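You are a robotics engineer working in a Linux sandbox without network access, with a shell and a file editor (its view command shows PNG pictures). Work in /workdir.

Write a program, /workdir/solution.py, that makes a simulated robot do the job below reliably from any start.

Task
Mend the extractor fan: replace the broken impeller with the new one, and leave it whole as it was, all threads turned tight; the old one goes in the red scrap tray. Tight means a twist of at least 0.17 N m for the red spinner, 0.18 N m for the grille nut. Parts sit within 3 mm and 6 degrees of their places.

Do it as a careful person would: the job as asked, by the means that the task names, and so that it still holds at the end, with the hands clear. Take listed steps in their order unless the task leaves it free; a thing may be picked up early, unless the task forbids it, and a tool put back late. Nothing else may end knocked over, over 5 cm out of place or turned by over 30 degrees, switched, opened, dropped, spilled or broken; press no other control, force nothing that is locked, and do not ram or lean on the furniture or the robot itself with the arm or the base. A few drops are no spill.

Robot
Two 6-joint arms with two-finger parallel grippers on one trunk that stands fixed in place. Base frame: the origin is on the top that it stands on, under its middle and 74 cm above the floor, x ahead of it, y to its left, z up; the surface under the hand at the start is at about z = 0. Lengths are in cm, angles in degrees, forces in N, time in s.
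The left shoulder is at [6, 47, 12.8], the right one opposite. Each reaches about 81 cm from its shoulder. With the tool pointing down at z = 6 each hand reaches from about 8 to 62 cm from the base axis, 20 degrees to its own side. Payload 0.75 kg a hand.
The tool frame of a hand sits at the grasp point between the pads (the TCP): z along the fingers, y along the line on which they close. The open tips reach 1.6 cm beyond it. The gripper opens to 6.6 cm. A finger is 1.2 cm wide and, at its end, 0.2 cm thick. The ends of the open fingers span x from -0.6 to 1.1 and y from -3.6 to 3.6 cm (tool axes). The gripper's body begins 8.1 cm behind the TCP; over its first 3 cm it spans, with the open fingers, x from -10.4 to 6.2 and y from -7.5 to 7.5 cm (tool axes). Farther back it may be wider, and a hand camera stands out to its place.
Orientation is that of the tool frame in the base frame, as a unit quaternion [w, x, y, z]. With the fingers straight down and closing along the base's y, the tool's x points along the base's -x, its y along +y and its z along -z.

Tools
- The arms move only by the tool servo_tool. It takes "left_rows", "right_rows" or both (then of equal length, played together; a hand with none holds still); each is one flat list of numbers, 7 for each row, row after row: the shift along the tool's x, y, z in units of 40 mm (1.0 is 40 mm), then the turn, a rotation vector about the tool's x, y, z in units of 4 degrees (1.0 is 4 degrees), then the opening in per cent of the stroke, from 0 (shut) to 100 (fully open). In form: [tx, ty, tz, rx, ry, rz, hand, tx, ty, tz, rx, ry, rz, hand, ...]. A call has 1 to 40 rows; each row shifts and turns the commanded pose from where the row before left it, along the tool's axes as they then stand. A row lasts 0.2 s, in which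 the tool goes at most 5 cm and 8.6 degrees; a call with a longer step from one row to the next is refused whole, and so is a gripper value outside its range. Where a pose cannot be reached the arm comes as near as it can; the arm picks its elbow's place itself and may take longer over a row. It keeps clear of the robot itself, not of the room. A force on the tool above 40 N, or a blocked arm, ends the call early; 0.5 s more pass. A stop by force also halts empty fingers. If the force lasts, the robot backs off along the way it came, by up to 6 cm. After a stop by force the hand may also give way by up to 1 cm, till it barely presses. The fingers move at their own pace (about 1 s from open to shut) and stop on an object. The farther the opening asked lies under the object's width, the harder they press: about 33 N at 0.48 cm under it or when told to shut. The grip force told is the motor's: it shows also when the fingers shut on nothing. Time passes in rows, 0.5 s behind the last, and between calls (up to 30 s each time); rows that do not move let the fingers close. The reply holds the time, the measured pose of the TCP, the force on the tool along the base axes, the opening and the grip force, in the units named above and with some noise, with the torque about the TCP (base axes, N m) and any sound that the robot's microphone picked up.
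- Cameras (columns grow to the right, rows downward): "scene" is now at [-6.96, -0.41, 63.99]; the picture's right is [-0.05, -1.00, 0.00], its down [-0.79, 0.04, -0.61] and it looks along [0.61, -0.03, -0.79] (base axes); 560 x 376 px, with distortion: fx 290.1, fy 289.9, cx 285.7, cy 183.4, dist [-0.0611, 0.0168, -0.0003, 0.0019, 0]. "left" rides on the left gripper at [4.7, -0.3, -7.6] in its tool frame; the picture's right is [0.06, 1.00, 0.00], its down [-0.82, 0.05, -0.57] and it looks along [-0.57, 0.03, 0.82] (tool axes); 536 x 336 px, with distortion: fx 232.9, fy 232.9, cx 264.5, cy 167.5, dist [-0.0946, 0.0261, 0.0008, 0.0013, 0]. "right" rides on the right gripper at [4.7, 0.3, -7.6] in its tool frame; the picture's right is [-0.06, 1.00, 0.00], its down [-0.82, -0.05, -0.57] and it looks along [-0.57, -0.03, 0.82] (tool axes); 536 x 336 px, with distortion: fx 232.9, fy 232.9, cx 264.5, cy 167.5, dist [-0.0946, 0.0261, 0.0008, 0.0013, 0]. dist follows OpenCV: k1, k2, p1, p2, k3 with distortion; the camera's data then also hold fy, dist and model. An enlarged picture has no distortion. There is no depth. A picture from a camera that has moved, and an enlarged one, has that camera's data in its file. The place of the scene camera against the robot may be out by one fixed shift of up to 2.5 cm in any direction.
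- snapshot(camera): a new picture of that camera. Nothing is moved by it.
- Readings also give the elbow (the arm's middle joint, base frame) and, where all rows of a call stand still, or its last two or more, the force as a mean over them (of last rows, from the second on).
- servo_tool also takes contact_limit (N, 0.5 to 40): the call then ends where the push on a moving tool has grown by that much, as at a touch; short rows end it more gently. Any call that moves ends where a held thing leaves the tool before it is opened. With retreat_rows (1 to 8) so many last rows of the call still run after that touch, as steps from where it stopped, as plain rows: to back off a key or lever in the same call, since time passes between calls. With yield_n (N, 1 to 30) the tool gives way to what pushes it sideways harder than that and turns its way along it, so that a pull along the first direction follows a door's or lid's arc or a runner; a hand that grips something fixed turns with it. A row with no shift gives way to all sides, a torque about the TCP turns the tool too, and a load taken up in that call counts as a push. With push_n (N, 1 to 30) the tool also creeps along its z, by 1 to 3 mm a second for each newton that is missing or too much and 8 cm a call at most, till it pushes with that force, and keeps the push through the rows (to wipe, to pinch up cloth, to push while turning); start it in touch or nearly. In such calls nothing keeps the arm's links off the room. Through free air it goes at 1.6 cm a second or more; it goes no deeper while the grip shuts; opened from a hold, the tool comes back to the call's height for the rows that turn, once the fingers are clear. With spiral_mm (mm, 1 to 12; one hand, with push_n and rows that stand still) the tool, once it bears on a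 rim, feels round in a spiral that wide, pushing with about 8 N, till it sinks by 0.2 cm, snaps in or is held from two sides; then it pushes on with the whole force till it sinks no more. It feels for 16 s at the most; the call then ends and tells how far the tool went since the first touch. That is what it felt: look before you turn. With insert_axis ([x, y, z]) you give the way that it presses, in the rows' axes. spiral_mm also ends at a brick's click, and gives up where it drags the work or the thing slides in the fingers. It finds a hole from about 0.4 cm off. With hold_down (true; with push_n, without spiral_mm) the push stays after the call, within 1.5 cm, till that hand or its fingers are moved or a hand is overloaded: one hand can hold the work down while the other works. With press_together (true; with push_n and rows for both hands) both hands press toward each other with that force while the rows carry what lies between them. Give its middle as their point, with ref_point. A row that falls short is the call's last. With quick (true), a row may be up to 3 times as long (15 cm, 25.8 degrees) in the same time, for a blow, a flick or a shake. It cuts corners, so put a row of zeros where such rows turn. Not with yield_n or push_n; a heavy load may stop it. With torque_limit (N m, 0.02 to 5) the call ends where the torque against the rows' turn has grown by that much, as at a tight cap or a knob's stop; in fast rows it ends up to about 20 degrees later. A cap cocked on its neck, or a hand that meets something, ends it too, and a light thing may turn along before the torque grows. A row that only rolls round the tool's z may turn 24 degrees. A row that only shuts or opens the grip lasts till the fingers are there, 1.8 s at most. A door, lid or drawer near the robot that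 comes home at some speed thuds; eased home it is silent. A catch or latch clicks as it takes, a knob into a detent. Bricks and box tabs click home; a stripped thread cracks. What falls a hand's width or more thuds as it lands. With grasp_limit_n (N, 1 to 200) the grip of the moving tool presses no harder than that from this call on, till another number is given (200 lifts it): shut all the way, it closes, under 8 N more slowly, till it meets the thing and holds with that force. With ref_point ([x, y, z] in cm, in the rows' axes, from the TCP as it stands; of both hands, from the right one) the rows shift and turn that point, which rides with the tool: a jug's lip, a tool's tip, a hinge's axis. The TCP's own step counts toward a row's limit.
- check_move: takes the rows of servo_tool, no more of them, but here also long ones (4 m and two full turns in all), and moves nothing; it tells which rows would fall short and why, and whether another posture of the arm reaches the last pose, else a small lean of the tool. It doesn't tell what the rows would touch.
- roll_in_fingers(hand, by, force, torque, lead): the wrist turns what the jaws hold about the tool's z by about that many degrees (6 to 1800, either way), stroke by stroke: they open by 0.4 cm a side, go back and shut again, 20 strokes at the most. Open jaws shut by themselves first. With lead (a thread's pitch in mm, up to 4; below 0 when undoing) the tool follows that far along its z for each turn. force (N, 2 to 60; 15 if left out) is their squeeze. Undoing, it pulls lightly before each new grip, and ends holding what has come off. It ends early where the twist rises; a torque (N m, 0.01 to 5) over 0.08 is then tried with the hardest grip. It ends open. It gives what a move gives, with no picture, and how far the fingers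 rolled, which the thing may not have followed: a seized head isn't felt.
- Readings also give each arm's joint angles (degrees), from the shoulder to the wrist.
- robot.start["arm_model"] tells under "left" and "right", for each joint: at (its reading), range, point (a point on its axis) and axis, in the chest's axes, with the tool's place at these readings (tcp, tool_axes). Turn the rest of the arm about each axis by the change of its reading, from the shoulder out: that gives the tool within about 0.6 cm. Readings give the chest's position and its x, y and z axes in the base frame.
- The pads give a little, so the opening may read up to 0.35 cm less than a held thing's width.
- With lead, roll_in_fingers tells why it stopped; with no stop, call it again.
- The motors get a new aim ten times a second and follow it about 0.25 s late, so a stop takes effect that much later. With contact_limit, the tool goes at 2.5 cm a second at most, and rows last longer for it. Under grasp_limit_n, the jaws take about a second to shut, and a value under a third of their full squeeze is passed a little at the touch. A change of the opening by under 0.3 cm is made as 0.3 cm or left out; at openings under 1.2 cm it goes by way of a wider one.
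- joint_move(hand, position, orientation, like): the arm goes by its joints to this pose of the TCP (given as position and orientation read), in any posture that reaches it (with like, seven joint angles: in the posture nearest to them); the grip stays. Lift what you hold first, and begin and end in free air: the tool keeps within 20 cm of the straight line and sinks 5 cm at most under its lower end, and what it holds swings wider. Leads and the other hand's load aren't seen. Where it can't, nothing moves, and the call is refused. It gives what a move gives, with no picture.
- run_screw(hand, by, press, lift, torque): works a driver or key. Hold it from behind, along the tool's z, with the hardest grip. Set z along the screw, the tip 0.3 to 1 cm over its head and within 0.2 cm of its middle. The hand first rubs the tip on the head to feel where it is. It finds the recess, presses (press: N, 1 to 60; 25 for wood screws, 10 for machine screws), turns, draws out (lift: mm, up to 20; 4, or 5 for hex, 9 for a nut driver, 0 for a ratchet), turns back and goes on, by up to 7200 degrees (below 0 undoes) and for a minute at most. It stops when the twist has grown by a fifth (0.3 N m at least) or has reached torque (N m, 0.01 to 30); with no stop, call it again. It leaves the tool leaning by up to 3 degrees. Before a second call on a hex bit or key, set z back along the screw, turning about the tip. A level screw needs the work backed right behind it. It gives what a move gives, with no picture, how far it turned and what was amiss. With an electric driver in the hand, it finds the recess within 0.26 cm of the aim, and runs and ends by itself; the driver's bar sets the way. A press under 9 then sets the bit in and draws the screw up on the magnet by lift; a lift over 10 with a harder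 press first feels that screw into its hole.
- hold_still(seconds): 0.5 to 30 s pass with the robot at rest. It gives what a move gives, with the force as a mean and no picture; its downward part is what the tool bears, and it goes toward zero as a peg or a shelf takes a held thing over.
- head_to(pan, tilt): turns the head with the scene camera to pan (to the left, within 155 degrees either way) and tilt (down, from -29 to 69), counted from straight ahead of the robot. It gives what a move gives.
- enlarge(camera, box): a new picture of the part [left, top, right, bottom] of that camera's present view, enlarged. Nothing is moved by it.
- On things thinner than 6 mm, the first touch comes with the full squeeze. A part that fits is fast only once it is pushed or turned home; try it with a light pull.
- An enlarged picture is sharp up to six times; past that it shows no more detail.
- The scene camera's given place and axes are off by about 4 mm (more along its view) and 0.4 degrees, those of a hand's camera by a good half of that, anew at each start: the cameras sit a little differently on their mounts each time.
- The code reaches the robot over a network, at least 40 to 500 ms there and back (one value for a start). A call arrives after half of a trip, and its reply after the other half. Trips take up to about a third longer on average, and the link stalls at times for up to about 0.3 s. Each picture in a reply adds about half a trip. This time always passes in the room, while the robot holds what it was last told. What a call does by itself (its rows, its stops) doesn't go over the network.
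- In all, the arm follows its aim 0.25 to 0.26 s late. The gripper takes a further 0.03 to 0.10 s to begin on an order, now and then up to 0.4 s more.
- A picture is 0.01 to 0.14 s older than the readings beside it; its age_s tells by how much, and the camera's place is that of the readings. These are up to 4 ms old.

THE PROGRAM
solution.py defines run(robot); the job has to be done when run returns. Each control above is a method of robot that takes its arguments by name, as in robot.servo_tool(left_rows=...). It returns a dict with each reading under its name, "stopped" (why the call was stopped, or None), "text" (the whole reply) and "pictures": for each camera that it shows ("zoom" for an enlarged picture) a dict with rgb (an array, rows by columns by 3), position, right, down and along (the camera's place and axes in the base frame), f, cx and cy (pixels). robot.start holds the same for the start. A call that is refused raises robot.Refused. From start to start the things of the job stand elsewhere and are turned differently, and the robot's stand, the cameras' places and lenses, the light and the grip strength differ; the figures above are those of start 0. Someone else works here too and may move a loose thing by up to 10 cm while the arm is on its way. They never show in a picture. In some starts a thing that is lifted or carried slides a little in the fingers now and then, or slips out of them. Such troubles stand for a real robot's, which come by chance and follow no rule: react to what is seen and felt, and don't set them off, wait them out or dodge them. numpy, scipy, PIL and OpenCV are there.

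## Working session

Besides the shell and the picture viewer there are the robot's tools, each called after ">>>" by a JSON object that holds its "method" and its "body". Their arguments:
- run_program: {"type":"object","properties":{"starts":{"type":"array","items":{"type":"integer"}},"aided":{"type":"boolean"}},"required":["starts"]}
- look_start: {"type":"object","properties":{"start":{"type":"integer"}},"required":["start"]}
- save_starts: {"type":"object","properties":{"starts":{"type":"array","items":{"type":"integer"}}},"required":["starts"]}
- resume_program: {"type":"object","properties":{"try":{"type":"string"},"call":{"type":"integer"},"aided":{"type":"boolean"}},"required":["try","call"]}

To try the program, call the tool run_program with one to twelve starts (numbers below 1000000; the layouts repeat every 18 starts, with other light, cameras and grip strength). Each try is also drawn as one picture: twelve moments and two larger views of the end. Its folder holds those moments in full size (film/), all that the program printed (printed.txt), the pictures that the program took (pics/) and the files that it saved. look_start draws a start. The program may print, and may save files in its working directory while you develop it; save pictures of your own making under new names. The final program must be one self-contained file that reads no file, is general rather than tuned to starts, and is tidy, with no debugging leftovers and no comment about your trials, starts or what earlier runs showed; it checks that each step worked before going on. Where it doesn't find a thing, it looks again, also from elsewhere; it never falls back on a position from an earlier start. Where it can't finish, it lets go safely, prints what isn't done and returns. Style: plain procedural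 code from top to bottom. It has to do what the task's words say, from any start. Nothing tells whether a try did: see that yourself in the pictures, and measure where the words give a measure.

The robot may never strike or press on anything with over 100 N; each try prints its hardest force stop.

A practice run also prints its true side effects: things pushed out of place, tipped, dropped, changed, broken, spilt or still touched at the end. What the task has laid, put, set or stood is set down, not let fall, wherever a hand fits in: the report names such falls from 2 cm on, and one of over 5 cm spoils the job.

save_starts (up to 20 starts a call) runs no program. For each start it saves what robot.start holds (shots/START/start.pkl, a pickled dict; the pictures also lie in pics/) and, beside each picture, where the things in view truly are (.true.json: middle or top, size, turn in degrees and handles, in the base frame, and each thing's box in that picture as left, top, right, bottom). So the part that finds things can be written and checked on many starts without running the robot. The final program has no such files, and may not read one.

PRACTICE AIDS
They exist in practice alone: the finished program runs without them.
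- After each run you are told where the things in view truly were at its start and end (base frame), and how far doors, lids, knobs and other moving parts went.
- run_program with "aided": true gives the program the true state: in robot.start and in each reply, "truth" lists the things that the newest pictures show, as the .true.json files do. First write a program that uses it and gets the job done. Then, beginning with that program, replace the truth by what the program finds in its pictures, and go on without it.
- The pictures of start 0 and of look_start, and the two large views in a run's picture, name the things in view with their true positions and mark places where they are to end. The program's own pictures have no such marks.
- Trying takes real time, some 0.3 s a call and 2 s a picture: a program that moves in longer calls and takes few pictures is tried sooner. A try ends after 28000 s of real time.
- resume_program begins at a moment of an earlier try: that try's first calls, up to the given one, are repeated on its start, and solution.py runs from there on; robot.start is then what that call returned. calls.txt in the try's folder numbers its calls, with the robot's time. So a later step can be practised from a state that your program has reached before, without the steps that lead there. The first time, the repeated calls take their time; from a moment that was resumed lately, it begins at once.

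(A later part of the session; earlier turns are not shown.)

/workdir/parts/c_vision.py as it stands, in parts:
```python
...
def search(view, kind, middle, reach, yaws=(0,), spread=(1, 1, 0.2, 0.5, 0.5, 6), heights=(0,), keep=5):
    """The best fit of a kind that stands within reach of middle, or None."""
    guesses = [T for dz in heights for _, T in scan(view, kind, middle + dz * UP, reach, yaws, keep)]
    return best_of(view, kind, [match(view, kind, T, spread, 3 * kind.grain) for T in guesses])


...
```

>>> {"method": "run_program", "body": {"starts": [138,139,140,141,142,143,144,145,146,147,148,149], "aided": true}}

```text
start 138: the program ran to its end; ended at 5852 s after 4424 calls; force stops 0; side effects: none; picture: runs/025_start138/film.png
truly, at the start (base frame, cm): extractor fan housing middle [36.7, 2.7, 5.8], turned -82.0 degrees; new impeller middle [27.2, -14.8, 2.0], turned 82.0 degrees; dust filter middle [36.7, 2.7, 8.2], turned -82.0 degrees; fan grille middle [36.7, 2.7, 9.2], turned -82.0 degrees; grille nut middle [35.8, 9.0, 10.3], turned -82.0 degrees; grille nut middle [37.6, -3.7, 10.3], turned -82.0 degrees; red scrap tray top [38.5, -33.8, 1.1], turned -90.0 degrees; leaflet middle [57.5, 2.5, 13.3], turned -90.0 degrees; grey work board middle [32.5, -6.8, 0.8], turned -90.0 degrees; red scrap tray middle [38.5, -33.8, 1.8], turned -90.0 degrees; orange t-shirt middle [38.3, 43.4, 3.8], its own corners (two of the hem, then the upper outer ends) [[32.4, 42.8, 0.5], [36.7, 43.2, 0.5], [41.5, 33.3, 0.5], [33.8, 50.9, 0.7]], the middle of its top edge [47.1, 42.3, 0.5], 21% lying open; white laundry tray middle [38.0, 42.5, 2.3], turned -90.0 degrees
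truly, at the end (base frame, cm): extractor fan housing middle [36.9, 3.2, 5.8], turned -172.0 degrees; dust filter middle [37.0, 3.3, 8.2], turned -82.0 degrees; fan grille middle [36.9, 20.9, 2.7], turned 91.0 degrees; grille nut middle [14.9, 2.1, 0.7], turned -48.0 degrees; grille nut middle [14.9, -3.4, 0.7], turned 131.0 degrees; broken impeller middle [39.0, -32.2, 2.4], turned 138.0 degrees; red scrap tray top [38.6, -33.8, 1.1], turned -90.0 degrees; red scrap tray middle [38.6, -33.8, 1.8], turned -90.0 degrees; orange t-shirt middle [38.3, 43.4, 3.8], its own corners (two of the hem, then the upper outer ends) [[32.4, 42.8, 0.5], [36.7, 43.2, 0.5], [41.5, 33.3, 0.5], [33.8, 50.9, 0.7]], the middle of its top edge [47.1, 42.3, 0.5], 21% lying open; white laundry tray middle [38.0, 42.5, 2.3], turned -90.0 degrees; grey work board middle [32.5, -6.9, 0.8], turned -90.0 degrees; purple towel middle [59.9, 38.8, 2.2], its own corners [[62.3, 49.2, 0.3], [55.3, 35.5, 0.3], [57.7, 24.6, 0.3], [68.5, 47.3, 0.3]], 23% lying open
Mishap: the grille could not be brought to its place
Mishap: the grille could not be brought to its place
Mishap: the grille could not be brought to its place
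call last):
  File "solution.py", line 1894, in dev_run
    persist(globals()[name], thing); S.k += 1; checkpoint('%02d' % S.k)
    ~~~~~~~^^^^^^^^^^^^^^^^^^^^^^^^
  File "solution.py", line 1769, in persist
    raise Trouble(trouble)
<run_path>.Trouble: the grille could not be brought to its place

start 139: the program ran to its end; ended at 1897 s after 1179 calls; force stops 0; side effects: none; picture: runs/025_start139/film.png
truly, at the start (base frame, cm): extractor fan housing middle [21.5, 3.1, 5.8], turned -46.0 degrees; new impeller middle [21.8, -13.8, 2.0], turned -90.0 degrees; dust filter middle [21.5, 3.1, 8.2], turned -46.0 degrees; fan grille middle [21.5, 3.1, 9.2], turned -46.0 degrees; grille nut middle [17.1, 7.7, 10.3], turned -46.0 degrees; grille nut middle [26.0, -1.5, 10.3], turned -46.0 degrees; red scrap tray top [32.2, -24.8, 1.1], turned -90.0 degrees; leaflet middle [53.1, 11.9, 13.3], turned -92.0 degrees; red scrap tray middle [32.2, -24.8, 1.8], turned -90.0 degrees; grey work board middle [26.4, 2.3, 0.8], turned -90.0 degrees
truly, at the end (base frame, cm): extractor fan housing middle [21.4, 3.1, 5.8], turned -48.0 degrees; dust filter middle [21.5, 3.1, 8.2], turned -45.0 degrees; fan grille middle [21.5, 3.1, 9.2], turned -48.0 degrees; grille nut middle [17.1, 7.8, 10.3], turned -124.0 degrees; grille nut middle [25.7, -1.6, 10.3], turned -146.0 degrees; broken impeller middle [31.7, -24.6, 2.4], turned 65.0 degrees; red scrap tray top [32.1, -24.7, 1.1], turned -91.0 degrees; red scrap tray middle [32.1, -24.7, 1.8], turned -91.0 degrees; orange t-shirt middle [33.3, 53.4, 3.8], its own corners (two of the hem, then the upper outer ends) [[27.3, 52.9, 0.5], [31.7, 53.2, 0.5], [36.5, 43.3, 0.5], [28.8, 60.9, 0.7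]], the middle of its top edge [42.1, 52.3, 0.5], 21% lying open; white laundry tray middle [33.0, 52.5, 2.3], turned -90.0 degrees; grey work board middle [26.4, 2.4, 0.8], turned -91.0 degrees; leaflet middle [53.1, 11.9, 13.3], turned -92.0 degrees; purple towel middle [54.9, 48.8, 2.2], its own corners [[57.3, 59.2, 0.3], [50.3, 45.5, 0.3], [52.7, 34.6, 0.3], [63.5, 57.3, 0.3]], 23% lying open
FINISHED 1897.2 real 2812

start 140: the program ran to its end; ended at 2060 s after 1264 calls; force stops 0; side effects: none; picture: runs/025_start140/film.png
truly, at the start (base frame, cm): extractor fan housing middle [22.5, 0.6, 5.8], turned -74.0 degrees; new impeller middle [21.5, -15.0, 2.0], turned -90.0 degrees; dust filter middle [22.5, 0.6, 8.2], turned -74.0 degrees; fan grille middle [22.5, 0.6, 9.2], turned -74.0 degrees; grille nut middle [20.7, 6.7, 10.3], turned -74.0 degrees; grille nut middle [24.3, -5.5, 10.3], turned -74.0 degrees; red scrap tray top [31.9, -26.0, 1.1], turned -90.0 degrees; leaflet middle [52.5, 12.5, 13.3], turned -90.0 degrees; grey work board middle [26.1, 1.1, 0.8], turned -90.0 degrees; red scrap tray middle [31.9, -26.0, 1.8], turned -90.0 degrees
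truly, at the end (base frame, cm): extractor fan housing middle [22.3, 0.3, 5.8], turned -74.0 degrees; dust filter middle [22.4, 0.3, 8.2], turned -71.0 degrees; fan grille middle [22.2, 0.4, 9.2], turned -74.0 degrees; grille nut middle [20.5, 6.4, 10.3], turned -145.0 degrees; grille nut middle [24.1, -5.9, 10.3], turned -151.0 degrees; broken impeller middle [31.6, -25.8, 2.4], turned 71.0 degrees; red scrap tray top [31.9, -26.0, 1.1], turned -90.0 degrees; red scrap tray middle [31.9, -26.0, 1.8], turned -90.0 degrees; orange t-shirt middle [33.3, 53.4, 3.8], its own corners (two of the hem, then the upper outer ends) [[27.4, 52.8, 0.5], [31.7, 53.2, 0.5], [36.5, 43.3, 0.5], [28.8, 60.9, 0.7]], the middle of its top edge [42.1, 52.3, 0.5], 21% lying open; white laundry tray middle [33.0, 52.5, 2.3], turned -90.0 degrees; leaflet middle [52.5, 12.5, 13.3], turned -90.0 degrees; grey work board middle [26.0, 1.0, 0.8], turned -90.0 degrees; purple towel middle [54.9, 48.8, 2.2], its own corners [[57.3, 59.2, 0.3], [50.3, 45.5, 0.3], [52.7, 34.6, 0.3], [63.5, 57.3, 0.3]], 23% lying open
FINISHED 2059.8 real 3228

start 141: the program ran to its end; ended at 2110 s after 1236 calls; force stops 0; side effects: none; picture: runs/025_start141/film.png
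truly, at the start (base frame, cm): extractor fan housing middle [22.2, 6.5, 5.8], turned -110.0 degrees; new impeller middle [22.5, -13.4, 2.0], turned -89.0 degrees; dust filter middle [22.2, 6.5, 8.2], turned -110.0 degrees; fan grille middle [22.2, 6.5, 9.2], turned -110.0 degrees; grille nut middle [24.4, 12.5, 10.3], turned -110.0 degrees; grille nut middle [19.9, 0.5, 10.3], turned -110.0 degrees; red scrap tray top [33.1, -24.2, 1.1], turned -89.0 degrees; leaflet middle [52.5, 12.5, 13.3], turned -90.0 degrees; grey work board middle [26.8, 2.7, 0.8], turned -89.0 degrees; red scrap tray middle [33.1, -24.2, 1.8], turned -89.0 degrees; orange t-shirt middle [33.3, 53.4, 3.8], its own corners (two of the hem, then the upper outer ends) [[27.3, 52.9, 0.5], [31.7, 53.2, 0.5], [36.5, 43.3, 0.5], [28.8, 60.9, 0.7]], the middle of its top edge [42.1, 52.3, 0.5], 21% lying open; white laundry tray middle [33.0, 52.5, 2.3], turned -90.0 degrees
truly, at the end (base frame, cm): extractor fan housing middle [22.3, 6.5, 5.8], turned -110.0 degrees; dust filter middle [22.2, 6.4, 8.2], turned -105.0 degrees; fan grille middle [22.2, 6.6, 9.2], turned -110.0 degrees; grille nut middle [24.5, 12.5, 10.3], turned -144.0 degrees; grille nut middle [20.1, 0.5, 10.3], turned 151.0 degrees; broken impeller middle [32.9, -24.0, 2.4], turned 65.0 degrees; red scrap tray top [33.0, -24.2, 1.1], turned -89.0 degrees; red scrap tray middle [33.0, -24.2, 1.8], turned -89.0 degrees; orange t-shirt middle [33.3, 53.4, 3.8], its own corners (two of the hem, then the upper outer ends) [[27.3, 52.9, 0.5], [31.7, 53.2, 0.5], [36.5, 43.3, 0.5], [28.8, 60.9, 0.7]], the middle of its top edge [42.1, 52.3, 0.5], 21% lying open; white laundry tray middle [33.0, 52.5, 2.3], turned -90.0 degrees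; grey work board middle [26.6, 2.9, 0.8], turned -89.0 degrees; leaflet middle [52.5, 12.5, 13.3], turned -90.0 degrees; purple towel middle [54.9, 48.8, 2.2], its own corners [[57.3, 59.2, 0.3], [50.3, 45.5, 0.3], [52.7, 34.6, 0.3], [63.5, 57.3, 0.3]], 23% lying open
FINISHED 2109.9 real 3103

start 142: the program ran to its end; ended at 2124 s after 1265 calls; force stops 0; side effects: none; picture: runs/025_start142/film.png
truly, at the start (base frame, cm): extractor fan housing middle [30.1, 17.7, 5.8], turned -103.0 degrees; new impeller middle [20.3, -7.7, 2.0], turned -140.0 degrees; dust filter middle [30.1, 17.7, 8.2], turned -103.0 degrees; fan grille middle [30.1, 17.7, 9.2], turned -103.0 degrees; grille nut middle [31.6, 23.9, 10.3], turned -103.0 degrees; grille nut middle [28.6, 11.5, 10.3], turned -103.0 degrees; red scrap tray top [33.5, -23.8, 1.1], turned -90.0 degrees; grey work board middle [27.5, 3.2, 0.8], turned -90.0 degrees; orange t-shirt middle [33.3, 53.4, 3.8], its own corners (two of the hem, then the upper outer ends) [[27.4, 52.8, 0.5], [31.7, 53.2, 0.5], [36.5, 43.3, 0.5], [28.8, 60.9, 0.7]], the middle of its top edge [42.1, 52.3, 0.5], 21% lying open; white laundry tray middle [33.0, 52.5, 2.3], turned -90.0 degrees; leaflet middle [52.5, 12.5, 13.3], turned -90.0 degrees; purple towel middle [54.9, 48.8, 2.2], its own corners [[57.3, 59.2, 0.3], [50.3, 45.5, 0.3], [52.7, 34.6, 0.3], [63.5, 57.3, 0.3]], 23% lying open; red scrap tray middle [33.5, -23.8, 1.8], turned -90.0 degrees
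truly, at the end (base frame, cm): extractor fan housing middle [30.4, 17.7, 5.8], turned -103.0 degrees; dust filter middle [30.5, 17.6, 8.2], turned -103.0 degrees; fan grille middle [30.3, 17.8, 9.2], turned -103.0 degrees; grille nut middle [31.9, 23.9, 10.3], turned 157.0 degrees; grille nut middle [28.9, 11.4, 10.3], turned 133.0 degrees; broken impeller middle [34.0, -23.6, 2.4], turned 76.0 degrees; red scrap tray top [33.4, -23.9, 1.1], turned -90.0 degrees; red scrap tray middle [33.4, -23.9, 1.8], turned -90.0 degrees; orange t-shirt middle [33.3, 53.4, 3.8], its own corners (two of the hem, then the upper outer ends) [[27.4, 52.8, 0.5], [31.7, 53.2, 0.5], [36.5, 43.3, 0.5], [28.8, 60.9, 0.7]], the middle of its top edge [42.1, 52.3, 0.5], 21% lying open; white laundry tray middle [33.0, 52.5, 2.3], turned -90.0 degrees; grey work board middle [27.4, 3.1, 0.8], turned -90.0 degrees; leaflet middle [52.5, 12.5, 13.3], turned -90.0 degrees; purple towel middle [54.9, 48.8, 2.2], its own corners [[57.3, 59.2, 0.3], [50.3, 45.5, 0.3], [52.7, 34.6, 0.3], [63.5, 57.3, 0.3]], 23% lying open
FINISHED 2124.1 real 3138

start 143: the program ran to its end; ended at 2127 s after 1285 calls; force stops 0; side effects: none; picture: runs/025_start143/film.png
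truly, at the start (base frame, cm): extractor fan housing middle [29.1, 11.6, 5.8], turned -72.0 degrees; new impeller middle [27.7, -6.6, 2.0], turned 79.0 degrees; dust filter middle [29.1, 11.6, 8.2], turned -72.0 degrees; fan grille middle [29.1, 11.6, 9.2], turned -72.0 degrees; grille nut middle [27.1, 17.7, 10.3], turned -72.0 degrees; grille nut middle [31.1, 5.6, 10.3], turned -72.0 degrees; red scrap tray top [30.6, -24.5, 1.1], turned -92.0 degrees; red scrap tray middle [30.6, -24.5, 1.8], turned -92.0 degrees; grey work board middle [25.6, 2.7, 0.8], turned -92.0 degrees; leaflet middle [52.5, 12.5, 13.3], turned -90.0 degrees; orange t-shirt middle [33.3, 53.4, 3.8], its own corners (two of the hem, then the upper outer ends) [[27.4, 52.8, 0.5], [31.7, 53.2, 0.5], [36.5, 43.3, 0.5], [28.8, 60.9, 0.7]], the middle of its top edge [42.1, 52.3, 0.5], 21% lying open; white laundry tray middle [33.0, 52.5, 2.3], turned -90.0 degrees
truly, at the end (base frame, cm): extractor fan housing middle [29.2, 11.8, 5.8], turned -72.0 degrees; dust filter middle [29.2, 11.9, 8.2], turned -71.0 degrees; fan grille middle [29.1, 11.8, 9.2], turned -72.0 degrees; grille nut middle [27.3, 17.9, 10.3], turned -153.0 degrees; grille nut middle [31.2, 5.7, 10.3], turned 120.0 degrees; broken impeller middle [30.9, -24.3, 2.4], turned 44.0 degrees; red scrap tray top [30.5, -24.4, 1.1], turned -92.0 degrees; red scrap tray middle [30.5, -24.4, 1.8], turned -92.0 degrees; orange t-shirt middle [33.3, 53.4, 3.8], its own corners (two of the hem, then the upper outer ends) [[27.4, 52.8, 0.5], [31.7, 53.2, 0.5], [36.5, 43.3, 0.5], [28.8, 60.9, 0.7]], the middle of its top edge [42.1, 52.3, 0.5], 21% lying open; white laundry tray middle [33.0, 52.5, 2.3], turned -90.0 degrees; grey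 work board middle [25.5, 2.8, 0.8], turned -92.0 degrees; leaflet middle [52.5, 12.5, 13.3], turned -90.0 degrees; purple towel middle [54.9, 48.8, 2.2], its own corners [[57.3, 59.2, 0.3], [50.3, 45.5, 0.3], [52.7, 34.6, 0.3], [63.5, 57.3, 0.3]], 23% lying open
FINISHED 2126.6 real 3174

start 144: the program ran to its end; ended at 2603 s after 1340 calls; force stops 0; side effects: none; picture: runs/025_start144/film.png
truly, at the start (base frame, cm): extractor fan housing middle [35.6, 2.5, 5.8], turned -100.0 degrees; new impeller middle [28.0, -17.9, 2.0], turned -90.0 degrees; dust filter middle [35.6, 2.5, 8.2], turned -100.0 degrees; fan grille middle [35.6, 2.5, 9.2], turned -100.0 degrees; grille nut middle [36.7, 8.8, 10.3], turned -100.0 degrees; grille nut middle [34.5, -3.8, 10.3], turned -100.0 degrees; red scrap tray top [38.5, -28.8, 1.1], turned -90.0 degrees; grey work board middle [32.5, -1.8, 0.8], turned -90.0 degrees; leaflet middle [57.5, 7.5, 13.3], turned -90.0 degrees; red scrap tray middle [38.5, -28.8, 1.8], turned -90.0 degrees; orange t-shirt middle [38.3, 48.4, 3.8], its own corners (two of the hem, then the upper outer ends) [[32.4, 47.8, 0.5], [36.7, 48.2, 0.5], [41.5, 38.3, 0.5], [33.8, 55.9, 0.7]], the middle of its top edge [47.1, 47.3, 0.5], 21% lying open
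truly, at the end (base frame, cm): extractor fan housing middle [34.9, 2.0, 5.8], turned -101.0 degrees; dust filter middle [34.9, 1.9, 8.2], turned -99.0 degrees; fan grille middle [34.8, 2.1, 9.2], turned -101.0 degrees; grille nut middle [36.0, 8.3, 10.3], turned 137.0 degrees; grille nut middle [33.7, -4.3, 10.3], turned 161.0 degrees; broken impeller middle [37.7, -28.6, 2.4], turned -50.0 degrees; red scrap tray top [38.3, -28.7, 1.1], turned -90.0 degrees; red scrap tray middle [38.3, -28.7, 1.8], turned -90.0 degrees; orange t-shirt middle [38.3, 48.4, 3.8], its own corners (two of the hem, then the upper outer ends) [[32.4, 47.8, 0.5], [36.7, 48.2, 0.5], [41.5, 38.3, 0.5], [33.8, 55.9, 0.7]], the middle of its top edge [47.1, 47.3, 0.5], 21% lying open; white laundry tray middle [38.0, 47.5, 2.3], turned -90.0 degrees; grey work board middle [32.3, -1.7, 0.8], turned -90.0 degrees; purple towel middle [59.9, 43.8, 2.2], its own corners [[62.3, 54.2, 0.3], [55.3, 40.5, 0.3], [57.7, 29.6, 0.3], [68.5, 52.3, 0.3]], 23% lying open; leaflet middle [57.5, 7.5, 13.3], turned -90.0 degrees
FINISHED 2602.5 real 3881

start 145: the program ran to its end; ended at 7688 s after 4746 calls; force stops 0; side effects: none; picture: runs/025_start145/film.png
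truly, at the start (base frame, cm): extractor fan housing middle [31.0, 0.3, 5.8], turned -75.0 degrees; new impeller middle [22.1, -14.7, 2.0], turned -91.0 degrees; dust filter middle [31.0, 0.3, 8.2], turned -75.0 degrees; fan grille middle [31.0, 0.3, 9.2], turned -75.0 degrees; grille nut middle [29.4, 6.4, 10.3], turned -75.0 degrees; grille nut middle [32.7, -5.9, 10.3], turned -75.0 degrees; red scrap tray top [32.5, -25.8, 1.1], turned -91.0 degrees; leaflet middle [52.5, 12.5, 13.3], turned -90.0 degrees; red scrap tray middle [32.5, -25.8, 1.8], turned -91.0 degrees; grey work board middle [26.8, 1.3, 0.8], turned -91.0 degrees
truly, at the end (base frame, cm): extractor fan housing middle [31.5, 0.4, 5.8], turned -28.0 degrees; dust filter middle [31.5, 0.3, 8.2], turned 64.0 degrees; fan grille middle [3.3, 14.6, 2.0], turned 91.0 degrees; grille nut middle [9.3, 27.4, 0.7], turned -43.0 degrees; broken impeller middle [30.7, -25.9, 2.4], turned -54.0 degrees; red scrap tray top [32.5, -25.8, 1.1], turned -91.0 degrees; red scrap tray middle [32.5, -25.8, 1.8], turned -91.0 degrees; orange t-shirt middle [33.3, 53.4, 3.8], its own corners (two of the hem, then the upper outer ends) [[27.3, 52.9, 0.5], [31.7, 53.2, 0.5], [36.5, 43.3, 0.5], [28.8, 60.9, 0.7]], the middle of its top edge [42.1, 52.3, 0.5], 21% lying open; white laundry tray middle [33.0, 52.5, 2.3], turned -90.0 degrees; grey work board middle [26.8, 1.2, 0.8], turned -91.0 degrees; leaflet middle [52.5, 12.5, 13.3], turned -90.0 degrees; purple towel middle [54.9, 48.8, 2.2], its own corners [[57.3, 59.2, 0.3], [50.3, 45.5, 0.3], [52.7, 34.6, 0.3], [63.5, 57.3, 0.3]], 23% lying open
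Mishap: the grille could not be brought to its place
Mishap: the grille could not be brought to its place
Mishap: the grille could not be brought to its place
call last):
  File "solution.py", line 1894, in dev_run
    persist(globals()[name], thing); S.k += 1; checkpoint('%02d' % S.k)
    ~~~~~~~^^^^^^^^^^^^^^^^^^^^^^^^
  File "solution.py", line 1769, in persist
    raise Trouble(trouble)
<run_path>.Trouble: the grille could not be brought to its place

start 146: the program ran to its end; ended at 2458 s after 1420 calls; force stops 0; side effects: none; picture: runs/025_start146/film.png
truly, at the start (base frame, cm): extractor fan housing middle [33.9, 12.1, 5.8], turned -123.0 degrees; new impeller middle [34.8, -11.7, 2.0], turned 126.0 degrees; dust filter middle [33.9, 12.1, 8.2], turned -123.0 degrees; fan grille middle [33.9, 12.1, 9.2], turned -123.0 degrees; grille nut middle [37.4, 17.5, 10.3], turned -123.0 degrees; grille nut middle [30.5, 6.7, 10.3], turned -123.0 degrees; red scrap tray top [35.2, -30.3, 1.1], turned -92.0 degrees; grey work board middle [30.4, -3.1, 0.8], turned -92.0 degrees; red scrap tray middle [35.2, -30.3, 1.8], turned -92.0 degrees; orange t-shirt middle [38.3, 48.4, 3.8], its own corners (two of the hem, then the upper outer ends) [[32.4, 47.8, 0.5], [36.7, 48.2, 0.5], [41.5, 38.3, 0.5], [33.8, 55.9, 0.7]], the middle of its top edge [47.1, 47.3, 0.5], 21% lying open; leaflet middle [57.4, 7.1, 13.3], turned -90.0 degrees; white laundry tray middle [38.0, 47.5, 2.3], turned -90.0 degrees; purple towel middle [59.9, 43.8, 2.2], its own corners [[62.3, 54.2, 0.3], [55.3, 40.5, 0.3], [57.7, 29.6, 0.3], [68.5, 52.3, 0.3]], 23% lying open
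truly, at the end (base frame, cm): extractor fan housing middle [34.2, 12.1, 5.8], turned -122.0 degrees; dust filter middle [34.1, 12.2, 8.2], turned -122.0 degrees; fan grille middle [34.1, 12.2, 9.2], turned -122.0 degrees; grille nut middle [37.6, 17.6, 10.3], turned 154.0 degrees; grille nut middle [30.8, 6.7, 10.3], turned 154.0 degrees; broken impeller middle [35.0, -29.9, 2.4], turned 57.0 degrees; red scrap tray top [35.2, -30.3, 1.1], turned -92.0 degrees; red scrap tray middle [35.2, -30.3, 1.8], turned -92.0 degrees; orange t-shirt middle [38.3, 48.4, 3.8], its own corners (two of the hem, then the upper outer ends) [[32.4, 47.8, 0.5], [36.7, 48.2, 0.5], [41.5, 38.3, 0.5], [33.8, 55.9, 0.7]], the middle of its top edge [47.1, 47.3, 0.5], 21% lying open; white laundry tray middle [38.0, 47.5, 2.3], turned -90.0 degrees; grey work board middle [30.3, -3.1, 0.8], turned -92.0 degrees; purple towel middle [59.9, 43.8, 2.2], its own corners [[62.3, 54.2, 0.3], [55.3, 40.5, 0.3], [57.7, 29.6, 0.3], [68.5, 52.3, 0.3]], 23% lying open; leaflet middle [57.4, 7.1, 13.3], turned -90.0 degrees
FINISHED 2457.4 real 3449

start 147: the program ran to its end; ended at 2365 s after 1215 calls; force stops 0; side effects: none; picture: runs/025_start147/film.png
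truly, at the start (base frame, cm): extractor fan housing middle [27.8, 15.5, 5.8], turned -52.0 degrees; new impeller middle [25.0, -12.3, 2.0], turned -87.0 degrees; dust filter middle [27.8, 15.5, 8.2], turned -52.0 degrees; fan grille middle [27.8, 15.5, 9.2], turned -52.0 degrees; grille nut middle [23.8, 20.5, 10.3], turned -52.0 degrees; grille nut middle [31.8, 10.5, 10.3], turned -52.0 degrees; red scrap tray top [30.8, -27.4, 1.1], turned -91.0 degrees; grey work board middle [25.2, -0.3, 0.8], turned -91.0 degrees; red scrap tray middle [30.8, -27.4, 1.8], turned -91.0 degrees; leaflet middle [52.5, 12.5, 13.3], turned -90.0 degrees; orange t-shirt middle [33.3, 53.4, 3.8], its own corners (two of the hem, then the upper outer ends) [[27.4, 52.8, 0.5], [31.7, 53.2, 0.5], [36.5, 43.3, 0.5], [28.8, 60.9, 0.7]], the middle of its top edge [42.1, 52.3, 0.5], 21% lying open; white laundry tray middle [33.0, 52.5, 2.3], turned -90.0 degrees; purple towel middle [54.9, 48.8, 2.2], its own corners [[57.3, 59.2, 0.3], [50.3, 45.5, 0.3], [52.7, 34.6, 0.3], [63.5, 57.3, 0.3]], 23% lying open
truly, at the end (base frame, cm): extractor fan housing middle [27.7, 15.2, 5.8], turned -53.0 degrees; dust filter middle [27.7, 15.4, 8.2], turned -52.0 degrees; fan grille middle [27.6, 15.3, 9.2], turned -53.0 degrees; grille nut middle [23.9, 20.3, 10.3], turned -143.0 degrees; grille nut middle [31.6, 10.2, 10.3], turned 3.0 degrees; broken impeller middle [30.9, -27.4, 2.4], turned 63.0 degrees; red scrap tray top [30.7, -27.5, 1.1], turned -91.0 degrees; red scrap tray middle [30.7, -27.5, 1.8], turned -91.0 degrees; orange t-shirt middle [33.3, 53.4, 3.8], its own corners (two of the hem, then the upper outer ends) [[27.4, 52.8, 0.5], [31.7, 53.2, 0.5], [36.5, 43.3, 0.5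], [28.8, 60.9, 0.7]], the middle of its top edge [42.1, 52.3, 0.5], 21% lying open; white laundry tray middle [33.0, 52.5, 2.3], turned -90.0 degrees; leaflet middle [52.5, 12.5, 13.3], turned -90.0 degrees; grey work board middle [25.0, -0.4, 0.8], turned -91.0 degrees; purple towel middle [54.9, 48.8, 2.2], its own corners [[57.3, 59.2, 0.3], [50.3, 45.5, 0.3], [52.7, 34.6, 0.3], [63.5, 57.3, 0.3]], 23% lying open
FINISHED 2364.6 real 3433

start 148: the program ran to its end; ended at 2059 s after 1218 calls; force stops 0; side effects: none; picture: runs/025_start148/film.png
truly, at the start (base frame, cm): extractor fan housing middle [35.6, 6.5, 5.8], turned -131.0 degrees; new impeller middle [33.4, -15.5, 2.0], turned 99.0 degrees; dust filter middle [35.6, 6.5, 8.2], turned -131.0 degrees; fan grille middle [35.6, 6.5, 9.2], turned -131.0 degrees; grille nut middle [39.7, 11.3, 10.3], turned -131.0 degrees; grille nut middle [31.4, 1.6, 10.3], turned -131.0 degrees; red scrap tray top [38.5, -28.8, 1.1], turned -90.0 degrees; grey work board middle [32.5, -1.8, 0.8], turned -90.0 degrees; red scrap tray middle [38.5, -28.8, 1.8], turned -90.0 degrees; leaflet middle [57.5, 7.5, 13.3], turned -90.0 degrees
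truly, at the end (base frame, cm): extractor fan housing middle [35.2, 6.6, 5.8], turned -131.0 degrees; dust filter middle [35.3, 6.5, 8.2], turned -127.0 degrees; fan grille middle [35.2, 6.5, 9.2], turned -131.0 degrees; grille nut middle [39.4, 11.5, 10.3], turned 126.0 degrees; grille nut middle [31.0, 1.8, 10.3], turned 148.0 degrees; broken impeller middle [37.8, -28.8, 2.4], turned -57.0 degrees; red scrap tray top [38.5, -28.8, 1.1], turned -90.0 degrees; red scrap tray middle [38.5, -28.8, 1.8], turned -90.0 degrees; orange t-shirt middle [38.3, 48.4, 3.8], its own corners (two of the hem, then the upper outer ends) [[32.4, 47.8, 0.5], [36.7, 48.2, 0.5], [41.5, 38.3, 0.5], [33.8, 55.9, 0.7]], the middle of its top edge [47.1, 47.3, 0.5], 21% lying open; white laundry tray middle [38.0, 47.5, 2.3], turned -90.0 degrees; grey work board middle [32.4, -1.8, 0.8], turned -90.0 degrees; purple towel middle [59.9, 43.8, 2.2], its own corners [[62.3, 54.2, 0.3], [55.3, 40.5, 0.3], [57.7, 29.6, 0.3], [68.5, 52.3, 0.3]], 23% lying open
FINISHED 2059.0 real 3101

start 149: the program ran to its end; ended at 2213 s after 1203 calls; force stops 0; side effects: none; picture: runs/025_start149/film.png
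truly, at the start (base frame, cm): extractor fan housing middle [29.9, 16.2, 5.8], turned -84.0 degrees; new impeller middle [31.0, -6.2, 2.0], turned -148.0 degrees; dust filter middle [29.9, 16.2, 8.2], turned -84.0 degrees; fan grille middle [29.9, 16.2, 9.2], turned -84.0 degrees; grille nut middle [29.2, 22.6, 10.3], turned -84.0 degrees; grille nut middle [30.5, 9.8, 10.3], turned -84.0 degrees; red scrap tray top [33.5, -23.8, 1.1], turned -90.0 degrees; grey work board middle [27.5, 3.2, 0.8], turned -90.0 degrees; red scrap tray middle [33.5, -23.8, 1.8], turned -90.0 degrees; leaflet middle [52.5, 12.5, 13.3], turned -90.0 degrees; orange t-shirt middle [33.3, 53.4, 3.8], its own corners (two of the hem, then the upper outer ends) [[27.3, 52.9, 0.5], [31.7, 53.2, 0.5], [36.5, 43.3, 0.5], [28.8, 60.9, 0.7]], the middle of its top edge [42.1, 52.3, 0.5], 21% lying open; white laundry tray middle [33.0, 52.5, 2.3], turned -90.0 degrees; purple towel middle [54.9, 48.8, 2.2], its own corners [[57.3, 59.2, 0.3], [50.3, 45.5, 0.3], [52.7, 34.6, 0.3], [63.5, 57.3, 0.3]], 23% lying open
truly, at the end (base frame, cm): extractor fan housing middle [29.9, 16.2, 5.8], turned -84.0 degrees; dust filter middle [29.9, 16.3, 8.2], turned -83.0 degrees; fan grille middle [29.8, 16.3, 9.2], turned -84.0 degrees; grille nut middle [29.2, 22.6, 10.3], turned -172.0 degrees; grille nut middle [30.6, 9.9, 10.3], turned -140.0 degrees; broken impeller middle [33.4, -23.6, 2.4], turned 50.0 degrees; red scrap tray top [33.5, -23.9, 1.1], turned -90.0 degrees; red scrap tray middle [33.5, -23.9, 1.8], turned -90.0 degrees; orange t-shirt middle [33.3, 53.4, 3.8], its own corners (two of the hem, then the upper outer ends) [[27.3, 52.9, 0.5], [31.7, 53.2, 0.5], [36.5, 43.3, 0.5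], [28.8, 60.9, 0.7]], the middle of its top edge [42.1, 52.3, 0.5], 21% lying open; white laundry tray middle [33.0, 52.5, 2.3], turned -90.0 degrees; grey work board middle [27.5, 3.1, 0.8], turned -90.0 degrees; leaflet middle [52.5, 12.5, 13.3], turned -90.0 degrees; purple towel middle [54.9, 48.8, 2.2], its own corners [[57.3, 59.2, 0.3], [50.3, 45.5, 0.3], [52.7, 34.6, 0.3], [63.5, 57.3, 0.3]], 23% lying open
FINISHED 2212.8 real 3150
```

```bash
cd /workdir; cat stats.py; python3 stats.py 025 2>&1 | cut -c1-250 | head -70
```

```text
# stats.py runprefix : failure counts and accuracy by step
import sys,re,glob,collections
import numpy as np
C=collections.defaultdict(list)
for d in sorted(glob.glob(f'runs/{sys.argv[1]}_start*')):
    s=d.split('start')[1]; k=-1; seen=set()
    for l in open(d+'/log.txt'):
        l=l.replace('np.','').replace('float64',''); w=l.split()
        if len(w)<2: continue
        if '=====' in l: k=int(w[2]); continue
        f=w[1]; bad=None
        if f=='spy' and 'False' in l: bad='spy%s'%re.findall(r"', ([\d.]+),",l)[0]
        elif f in('check_hold','reach_round','take','mount','set_down','run_down','tighten','unscrew','comes_off','shut') and 'False' in l: bad=f
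        elif f in('see_knob','seek_fan','track_fan') and 'None' in l: bad=f+('S' if 'scene' in l else '')
        elif f in ('DROPPED','LETGO'): bad=f
        elif f=='sink' and k>=6 and 0: pass
        if bad: C[(k,bad)].append((s,int(w[0])))
for (k,b),v in sorted(C.items()):
    by=collections.defaultdict(list)
    for s,n in v: by[s].append(n)
    print(k,b,' '.join(f'{s}:{n[0]}'+(f'x{len(n)}' if len(n)>1 else '') for s,n in by.items()))
4 comes_off 138:378
4 track_fan 138:376 145:368
5 spy14 138:443 141:400 143:412 144:413 148:410 149:403
6 check_hold 143:448
6 mount 143:445
6 reach_round 139:426x2 149:454x2
6 seek_fanS 138:504 142:483 144:476
6 spy1.5 139:426 149:454
6 spy2.5 139:430 149:458
6 take 139:426x2 149:454x2
7 reach_round 145:470x2
7 spy1.5 145:470
7 spy2.5 145:472
7 take 145:470x2
7 track_fan 145:624
8 DROPPED 146:788
8 check_hold 145:675x2 146:758
8 mount 145:675 146:756
8 reach_round 138:700x2 146:792
8 set_down 145:675x7
8 spy1.5 138:700
8 spy14 138:704 146:792
8 spy2.5 138:704x2 146:792
8 take 138:700x2 146:792
9 DROPPED 138:1939x2 146:883
9 LETGO 138:1941x3 145:2092x3
9 mount 138:826x33 145:835x36
9 reach_round 142:734x2
9 spy1.5 142:734
9 spy2.5 142:738
9 take 142:734x2
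10 see_knob 140:952 141:966x4
10 shut 140:960 141:955x2
10 track_fan 140:952 141:966x4
```

```bash
cd /workdir; cat st.py; for s in 138 145; do echo == $s; grep -E "=====|seek_fan|track_fan" runs/025_start$s/log.txt | awk '/=====/{print; next} {print}' | sed -E 's/\[[0-9.]+, [0-9.]+\], \[.*\], \[([-0-9., ]+)\]\), /\1 /' | python3 -c "
import sys,re
last=None
for l in sys.stdin:
    if '=====' in l: print(l.strip()); continue
    m=re.search(r'([-0-9.]+), ([-0-9.]+), ([-0-9.]+) .*T\[hous.* y([-0-9.]+)',l)
    if not m: 
        if last!='none': print(l.strip()[:120])
        last='none'; continue
    k=(round(float(m[3])/8),round(float(m[4])/8))
    if k!=last: print(l.split()[0],l.split()[1],m[1],m[2],'est',m[3],'true',float(m[4])+90)
    last=k
" | head -50; done
```

```text
# st.py run from to : compact story of a run (steps from..to); optional call range
import sys,re,ast
run,a,b=sys.argv[1],int(sys.argv[2]),int(sys.argv[3]); k=-1; out=[]
lo,hi=(int(sys.argv[4]),int(sys.argv[5])) if len(sys.argv)>4 else (0,99999)
for l in open(f'runs/{run}/log.txt'):
    l=l.replace('np.','').replace('float64','').rstrip(); w=l.split()
    if '=====' in l: k=int(w[2]); out.append('\n'+l+'\n') if a<=k<=b else 0; continue
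    if not a<=k<=b or len(w)<2 or not w[0].isdigit() or not lo<=int(w[0])<=hi: continue
    n,f=w[0],w[1]; T=re.findall(r"T\[\w+ \[(.*?)\] z(\S+) y(\S+) t(\d+)",l); T=' T(%s z%s y%s t%s)'%(T[0][0].replace(' ',''),T[0][1],T[0][2].replace('.0',''),T[0][3]) if T else ''
    nums=re.findall(r'-?\d+\.?\d*',l.split(f,1)[1].split("T[")[0])
    if f in('seek_fan','track_fan'):
        if 'None' in l: out.append(f'{n}:{f[:4]}-NONE{T}')
        else:
            m=[float(x) for x in nums[3:9]]
            if max(abs(m[0]),abs(m[1]))>.35 or abs(m[5])>2.5 or float(nums[1])<.8: out.append(f"{n}:{f[:4]}{'R' if 'right' in l else 'S' if 'scene' in l else ''}({nums[1]}|{m[0]},{m[1]},{m[5]})")
    elif f=='settle':
        if 'False' in l and max(abs(float(x)) for x in nums[:2])>.15: out.append(f'{n}:unsettled({",".join(nums[:3])})')
    elif f=='hover': out.append(f'{n}:hover({",".join(nums[:3])})')
    elif f=='see_knob': out.append(f"{n}:knob({'NONE'+T if 'None' in l else nums[0]+'/'+nums[1]})")
    elif f=='see_stud': out.append(f"{n}:stud({','.join(nums[:2])})")
    elif f=='felt_twist': pass
    elif f=='twist_stroke': out.append(f"{n}:TW({nums[0]} idle{nums[1]} gap{nums[2]})")
    elif f=='!!':
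        if 'as much as' not in l: out.append(f"{n}:STOP[{'torque' if 'torque grew' in l else l[12:90]}]")
    elif f=='shut': out.append(f'{n}:shut({nums[0]})') if 'False' in l else 0
    elif f=='press': out.append(f'press({nums[-1]})') if float(nums[-1])>17 else 0
    elif f=='sink':
        if float(nums[1])>.2: out.append(f'{n}:sink({nums[1]} d{nums[7]},{nums[8]} F{nums[-1]})')
    elif f=='spy': out.append(f"{n}:spy({nums[1]},{'ok' if 'True' in l else 'NO'} {nums[2]},{nums[3]},{nums[4]}){T if nums[1]=='1.5' or 'True' not in l else ''}")
    elif f=='check_hold': out.append(f"{n}:hold({'ok' if 'True' in l else 'NO'} {','.join(nums[:5])} gap{nums[6]})")
    elif f in ('reach_round','unscrew','comes_off') and 'True' in l: pass
    elif f=='free_spot': out.append(f'spot({nums[0]},{nums[1]})')
    elif f=='LETGO': out.append(f"{n}:LETGO[{l.split('|')[-2][-70:]}]\n")
    elif f=='DROPPED': out.append(l+'\n')
    elif f=='CK': pass
    else: out.append(f"{n}:{f.upper()}{'-FAIL' if 'False' in l else ''}{T}\n" if T or 'False' in l or 'True' in l else l+'\n')
print(' '.join(out))
== 138
34 ===== 0 remove grille nut
36 seek_fan 37.14 2.28 est 7.93 true 8.0
54 seek_fan 37.29 2.35 est 0.48 true 1.0
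113 track_fan 38.08 2.62 est 9.11 true 9.0
131 track_fan 38.2 2.86 est 12.32 true 12.0
137 track_fan 38.4 2.98 est 14.61 true 15.0
155 ===== 1 remove grille nut
177 seek_fan 36.99 2.23 est -178.77 true 181.0
200 track_fan 36.89 2.19 est -178.37 true 182.0
219 track_fan 36.82 2.24 est -179.0 true 181.0
228 track_fan 37.04 2.41 est -176.27 true 184.0
250 track_fan 37.75 2.65 est -167.9 true 192.0
273 ===== 2 remove grille
298 ===== 3 remove filter
318 ===== 4 remove spinner
362 track_fan 37.77 2.67 est -179.4 true 215.0
368 track_fan 37.69 2.67 est -178.9 true 234.0
376 track_fan ('left', 376, None, 'T[hous [37.3, 3.1] z0.7 y144.0 t0]')
381 track_fan 37.65 2.75 est 179.74 true 234.0
389 track_fan 37.34 2.67 est -172.73 true -82.0
401 ===== 5 scrap broken impeller
459 ===== 6 install new impeller
504 seek_fan ('scene', 504, None, 'T[hous [37.0, 3.1] z0.7 y-172.0 t0]')
527 ===== 7 install spinner
544 track_fan 37.33 2.71 est -173.12 true -82.0
585 track_fan 37.36 2.6 est -171.86 true -83.0
594 track_fan 37.26 2.73 est -172.54 true -83.0
611 track_fan 37.22 2.86 est -170.64 true -82.0
618 track_fan 37.3 2.8 est -172.08 true -82.0
638 track_fan 37.31 2.76 est -171.25 true -82.0
694 ===== 8 install filter
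696 seek_fan 37.32 2.91 est -172.06 true -82.0
737 ===== 9 install grille
== 145
34 ===== 0 remove grille nut
36 seek_fan 30.92 0.47 est 14.96 true 15.0
56 seek_fan 31.03 0.58 est 0.25 true 0.0
155 ===== 1 remove grille nut
178 seek_fan 31.07 0.61 est -178.21 true 182.0
251 track_fan 31.28 0.58 est -178.86 true 181.0
263 track_fan 31.32 0.71 est -178.38 true 182.0
277 ===== 2 remove grille
303 ===== 3 remove filter
327 ===== 4 remove spinner
368 track_fan ('left', 368, None, 'T[hous [31.4, 0.6] z0.7 y122.0 t0]')
374 track_fan 31.37 0.74 est 169.93 true 59.0
380 track_fan 31.33 0.77 est 149.13 true 59.0
399 ===== 5 scrap broken impeller
430 ===== 6 install new impeller
464 ===== 7 install spinner
624 track_fan ('right', 624, None, 'T[hous [31.5, 0.5] z0.7 y-28.0 t0]')
639 ===== 8 install filter
642 seek_fan 31.37 0.63 est 151.91 true 62.0
738 ===== 9 install grille
```

```bash
cd /workdir; for s in 138 145; do python3 st.py 025_start$s 4 4; awk '/===== 4/,/===== 5/' runs/025_start$s/log.txt | grep -E "track_fan|see_knob|press|shut" | sed 's/np.float64//g' | cut -c1-190; done; grep -E "^(34[5-9]|35[0-9]|36[0-9]) " runs/025_start138/mycalls.txt | cut -c1-170
```

```text
318 ===== 4 remove spinner
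 spot(26.0,15.75) 322:trac(0.73|-0.08,-0.01,-0.1) 332:knob(0.05/0.0) 340:knob(0.1/0.03) 350:knob(0.14/0.05) 356:knob(0.22/0.14) 362:trac(0.61|-0.01,0.0,-14.18) 362:knob(0.27/0.22) 368:trac(0.66|-0.0,0.02,0.5) 368:knob(0.31/0.3) 376:trac-NONE T(37.3,3.1 z0.7 y144 t0) 378:COMES_OFF-FAIL T(37.3,3.2 z5.8 y91 t0)
 381:trac(0.64|-0.03,0.01,-1.36) 381:knob(0.35/0.3) 389:trac(0.85|-0.31,-0.07,7.53) 390:TAKE T(36.9,3.1 z9.1 y37 t0)
 393:hold(ok 0.04,0.04,-1.87,-0.21,0.23 gap2.16) 398:sink(1.55 d0.0,-0.05 F3.8) 401:SET_DOWN T(25.7,16.4 z0.7 y-91 t0)

322 track_fan ('left', 322, ([0.73, 0.49], [-0.08, -0.01, 0.02, 0.3, -0.04, -0.1], [37.89, 2.78, -166.54]), 'T[hous [37.5, 3.2] z0.7 y104.0 t0]')
332 track_fan ('left', 332, ([0.84, 0.36], [-0.03, 0.07, 0.05, 0.53, 0.17, -0.61], [37.79, 2.78, -167.15]), 'T[hous [37.5, 3.2] z0.7 y104.0 t0]')
332 see_knob (0.05, 0.0, [-0.01, -0.04, -1.95], 'T[spin [37.5, 3.2] z5.5 y104.0 t0]')
335 shut (True, 2.27)
336 press (True, [37.76, 2.71, 7.36, 10.65, 0.06], [-0.4, 0.6, 12.4])
340 track_fan ('left', 340, ([0.85, 0.36], [-0.02, 0.07, 0.05, 0.47, 0.18, -0.33], [37.75, 2.8, -167.49]), 'T[hous [37.5, 3.2] z0.7 y103.0 t0]')
340 see_knob (0.1, 0.03, [0.19, 0.05, -1.39], 'T[spin [37.5, 3.2] z5.5 y-162.0 t0]')
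345 shut (True, 2.27)
346 press (True, [37.79, 2.72, 7.59, 11.34, 0.4], [3.1, -3.4, 16.0])
350 track_fan ('left', 350, ([0.89, 0.36], [0.02, 0.09, 0.01, 0.73, -0.46, 0.73], [37.92, 2.83, -166.75]), 'T[hous [37.5, 3.2] z0.7 y103.0 t0]')
350 see_knob (0.14, 0.05, [0.13, -0.0, -1.51], 'T[spin [37.5, 3.2] z5.5 y-67.0 t0]')
352 shut (True, 2.27)
356 track_fan ('left', 356, ([0.83, 0.4], [0.02, 0.09, 0.03, 0.8, -0.45, 1.52], [37.85, 2.73, -165.22]), 'T[hous [37.4, 3.1] z0.7 y105.0 t0]')
356 see_knob (0.22, 0.14, [0.01, 0.12, -1.84], 'T[spin [37.4, 3.1] z5.6 y-117.0 t0]')
358 shut (True, 2.27)
362 track_fan ('left', 362, ([0.61, 0.36], [-0.01, 0.0, 0.05, -0.09, -0.07, -14.18], [37.77, 2.67, -179.4]), 'T[hous [37.4, 3.1] z0.7 y125.0 t0]')
362 see_knob (0.27, 0.22, [-0.04, 0.13, -1.84], 'T[spin [37.4, 3.1] z5.7 y-167.0 t0]')
364 shut (True, 2.27)
368 track_fan ('left', 368, ([0.66, 0.36], [-0.0, 0.02, 0.05, 0.05, 0.02, 0.5], [37.69, 2.67, -178.9]), 'T[hous [37.3, 3.1] z0.7 y144.0 t0]')
368 see_knob (0.31, 0.3, [-0.07, 0.12, -1.92], 'T[spin [37.3, 3.1] z5.8 y142.0 t0]')
373 shut (True, 2.24)
376 track_fan ('left', 376, None, 'T[hous [37.3, 3.1] z0.7 y144.0 t0]')
381 track_fan ('left', 381, ([0.64, 0.34], [-0.03, 0.01, 0.04, 0.05, 0.04, -1.36], [37.65, 2.75, 179.74]), 'T[hous [37.3, 3.2] z0.7 y144.0 t0]')
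381 see_knob (0.35, 0.3, [0.05, 0.21, -1.72], 'T[spin [37.3, 3.2] z5.8 y91.0 t0]')
386 shut (True, 2.19)
389 track_fan ('left', 389, ([0.85, 0.31], [-0.31, -0.07, -0.0, 1.02, 0.15, 7.53], [37.34, 2.67, -172.73]), 'T[hous [37.0, 3.1] z0.7 y-172.0 t0]')

327 ===== 4 remove spinner
 spot(16.75,-8.0) 341:knob(0.15/0.0) 349:knob(0.19/0.03) 359:knob(0.26/0.05) 368:trac-NONE T(31.4,0.6 z0.7 y122 t0) 368:knob(0.28/0.14) 374:trac(0.61|0.03,-0.03,-11.54) 374:knob(0.13/0.22) 380:trac(0.85|-0.05,0.02,-20.8) 380:knob(0.32/0.3) 387:TAKE T(31.6,0.3 z9.3 y75 t1)
 390:hold(ok 0.14,0.01,-1.83,0.05,-0.85 gap2.17) 396:sink(1.54 d0.02,-0.03 F1.7) 399:SET_DOWN T(17.0,-8.2 z0.7 y-67 t0)

331 track_fan ('left', 331, ([0.85, 0.53], [-0.07, -0.07, -0.06, 0.43, -0.23, 0.09], [31.27, 0.68, -178.26]), 'T[hous [31.4, 0.6] z0.7 y92.0 t0]')
341 track_fan ('left', 341, ([0.89, 0.41], [0.07, 0.04, -0.02, 0.15, -0.45, -0.25], [31.25, 0.69, -178.51]), 'T[hous [31.4, 0.6] z0.7 y92.0 t0]')
341 see_knob (0.15, 0.0, [-0.11, 0.04, -1.84], 'T[spin [31.4, 0.6] z5.5 y92.0 t0]')
344 shut (True, 2.28)
345 press (True, [31.14, 0.6, 7.36, 2.44, 0.12], [-0.9, 0.9, 11.4])
349 track_fan ('left', 349, ([0.89, 0.4], [0.07, 0.05, -0.04, 0.22, -0.26, 0.12], [31.24, 0.65, -178.39]), 'T[hous [31.4, 0.5] z0.7 y92.0 t0]')
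349 see_knob (0.19, 0.03, [0.21, 0.03, -1.52], 'T[spin [31.4, 0.5] z5.5 y-174.0 t0]')
354 shut (True, 2.28)
355 press (True, [31.24, 0.54, 7.53, 3.36, 0.39], [3.8, -7.5, 14.6])
359 track_fan ('left', 359, ([0.82, 0.46], [-0.09, 0.05, -0.07, 0.47, 0.14, -0.14], [31.28, 0.51, -178.53]), 'T[hous [31.4, 0.4] z0.7 y92.0 t0]')
359 see_knob (0.26, 0.05, [0.37, -0.01, -1.53], 'T[spin [31.4, 0.4] z5.5 y-79.0 t0]')
364 shut (True, 2.24)
368 track_fan ('left', 368, None, 'T[hous [31.4, 0.6] z0.7 y122.0 t0]')
368 see_knob (0.28, 0.14, [0.02, 0.28, -1.81], 'T[spin [31.4, 0.6] z5.6 y-132.0 t0]')
370 shut (True, 2.27)
374 track_fan ('left', 374, ([0.61, 0.42], [0.03, -0.03, 0.04, -0.25, -0.39, -11.54], [31.37, 0.74, 169.93]), 'T[hous [31.5, 0.7] z0.7 y-31.0 t0]')
374 see_knob (0.13, 0.22, [0.01, 0.14, -1.89], 'T[spin [31.5, 0.7] z5.7 y178.0 t0]')
376 shut (True, 2.23)
380 track_fan ('left', 380, ([0.85, 0.41], [-0.05, 0.02, -0.03, 0.11, 0.36, -20.8], [31.33, 0.77, 149.13]), 'T[hous [31.5, 0.7] z0.7 y-31.0 t0]')
380 see_knob (0.32, 0.3, [0.07, 0.08, -1.98], 'T[spin [31.5, 0.7] z5.7 y127.0 t0]')
383 shut (True, 2.18)
386 track_fan ('left', 386, ([0.85, 0.46], [-0.09, -0.15, -0.04, 0.43, 0.09, 1.87], [31.28, 0.6, 151.0]), 'T[hous [31.5, 0.5] z0.7 y-29.0 t0]')
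345 servo_tool 595.9 {'left_rows': 5} [37.8, 2.84, 7.8] [-0.9, 0.5, 0.0] [-0.21, -0.07, -0.04] 2.27   stay
346 servo_tool 597.3 {'left_rows': 4} [37.78, 2.84, 7.8] [3.1, -3.4, 16.0] [0.12, 0.24, -0.04] 2.27   press
347 servo_tool 601.1 {'left_rows': 16} [37.8, 2.84, 7.8] [0.5, -1.4, 13.6] [-0.06, 0.02, -0.08] 2.27   roll
348 servo_tool 602.3 {'left_rows': 3} [37.76, 2.91, 7.24] [1.1, -1.2, -1.5] [-0.01, -0.03, -0.06] 3.56   stay
349 servo_tool 605.9 {'left_rows': 15} [37.75, 2.87, 7.37] [0.5, -0.4, -1.5] [-0.02, -0.06, 0.04] 3.56   roll
350 snapshot None {'camera': 'left'}       view_past
351 servo_tool 607.6 {'left_rows': 2} [37.89, 2.86, 7.73] [-3.2, 3.9, -1.4] [0.0, 0.03, -0.03] 3.56   follow
352 servo_tool 609.2 {'left_rows': 5} [37.89, 2.82, 7.74] [-2.9, 3.3, 0.4] [-0.15, -0.07, -0.01] 2.27   stay
353 servo_tool 612.8 {'left_rows': 15} [37.8, 2.66, 7.83] [3.0, -4.1, 0.0] [0.12, 0.0, -0.04] 2.27   roll
354 servo_tool 614.2 {'left_rows': 3} [37.82, 2.63, 7.82] [3.3, -5.9, 1.3] [0.07, 0.01, -0.07] 3.56   stay
355 servo_tool 617.9 {'left_rows': 15} [37.81, 2.63, 7.8] [1.4, -2.7, 0.8] [0.01, -0.02, 0.05] 3.56   roll
356 snapshot None {'camera': 'left'}       view_past
357 servo_tool 619.6 {'left_rows': 2} [37.84, 2.78, 7.68] [-4.0, 6.1, 0.7] [0.04, -0.04, -0.05] 3.56   follow
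358 servo_tool 621.2 {'left_rows': 5} [37.76, 2.81, 7.67] [-2.9, 4.5, 0.5] [-0.14, -0.04, -0.05] 2.27   stay
359 servo_tool 624.8 {'left_rows': 15} [37.73, 2.78, 7.76] [1.2, -0.6, -0.2] [0.07, 0.07, -0.06] 2.27   roll
360 servo_tool 626.2 {'left_rows': 3} [37.74, 2.65, 7.74] [1.8, -2.6, -0.7] [0.07, 0.0, -0.07] 3.59   stay
361 servo_tool 629.8 {'left_rows': 15} [37.8, 2.67, 7.88] [0.8, -0.8, 0.5] [-0.06, 0.02, 0.06] 3.59   roll
362 snapshot None {'camera': 'left'}       view_past
363 servo_tool 631.6 {'left_rows': 2} [37.79, 2.83, 7.8] [4.3, -5.5, 0.1] [0.07, 0.03, -0.07] 3.59   follow
364 servo_tool 633.1 {'left_rows': 5} [37.74, 2.84, 7.8] [1.0, 1.0, 0.3] [0.14, 0.06, 0.01] 2.27   stay
365 servo_tool 636.8 {'left_rows': 15} [37.65, 2.72, 7.84] [1.4, -1.5, 0.0] [0.09, 0.11, -0.09] 2.27   roll
366 servo_tool 638.2 {'left_rows': 3} [37.77, 2.75, 7.87] [0.2, 1.6, -1.4] [-0.03, 0.04, -0.09] 3.59   stay
367 servo_tool 641.8 {'left_rows': 15} [37.75, 2.66, 7.99] [-0.3, 0.9, -0.7] [-0.01, -0.06, 0.02] 3.59   roll
368 snapshot None {'camera': 'left'}       view_past
369 servo_tool 643.6 {'left_rows': 2} [37.74, 2.63, 8.25] [5.9, -8.9, 0.7] [0.07, -0.01, -0.06] 3.59   follow
```

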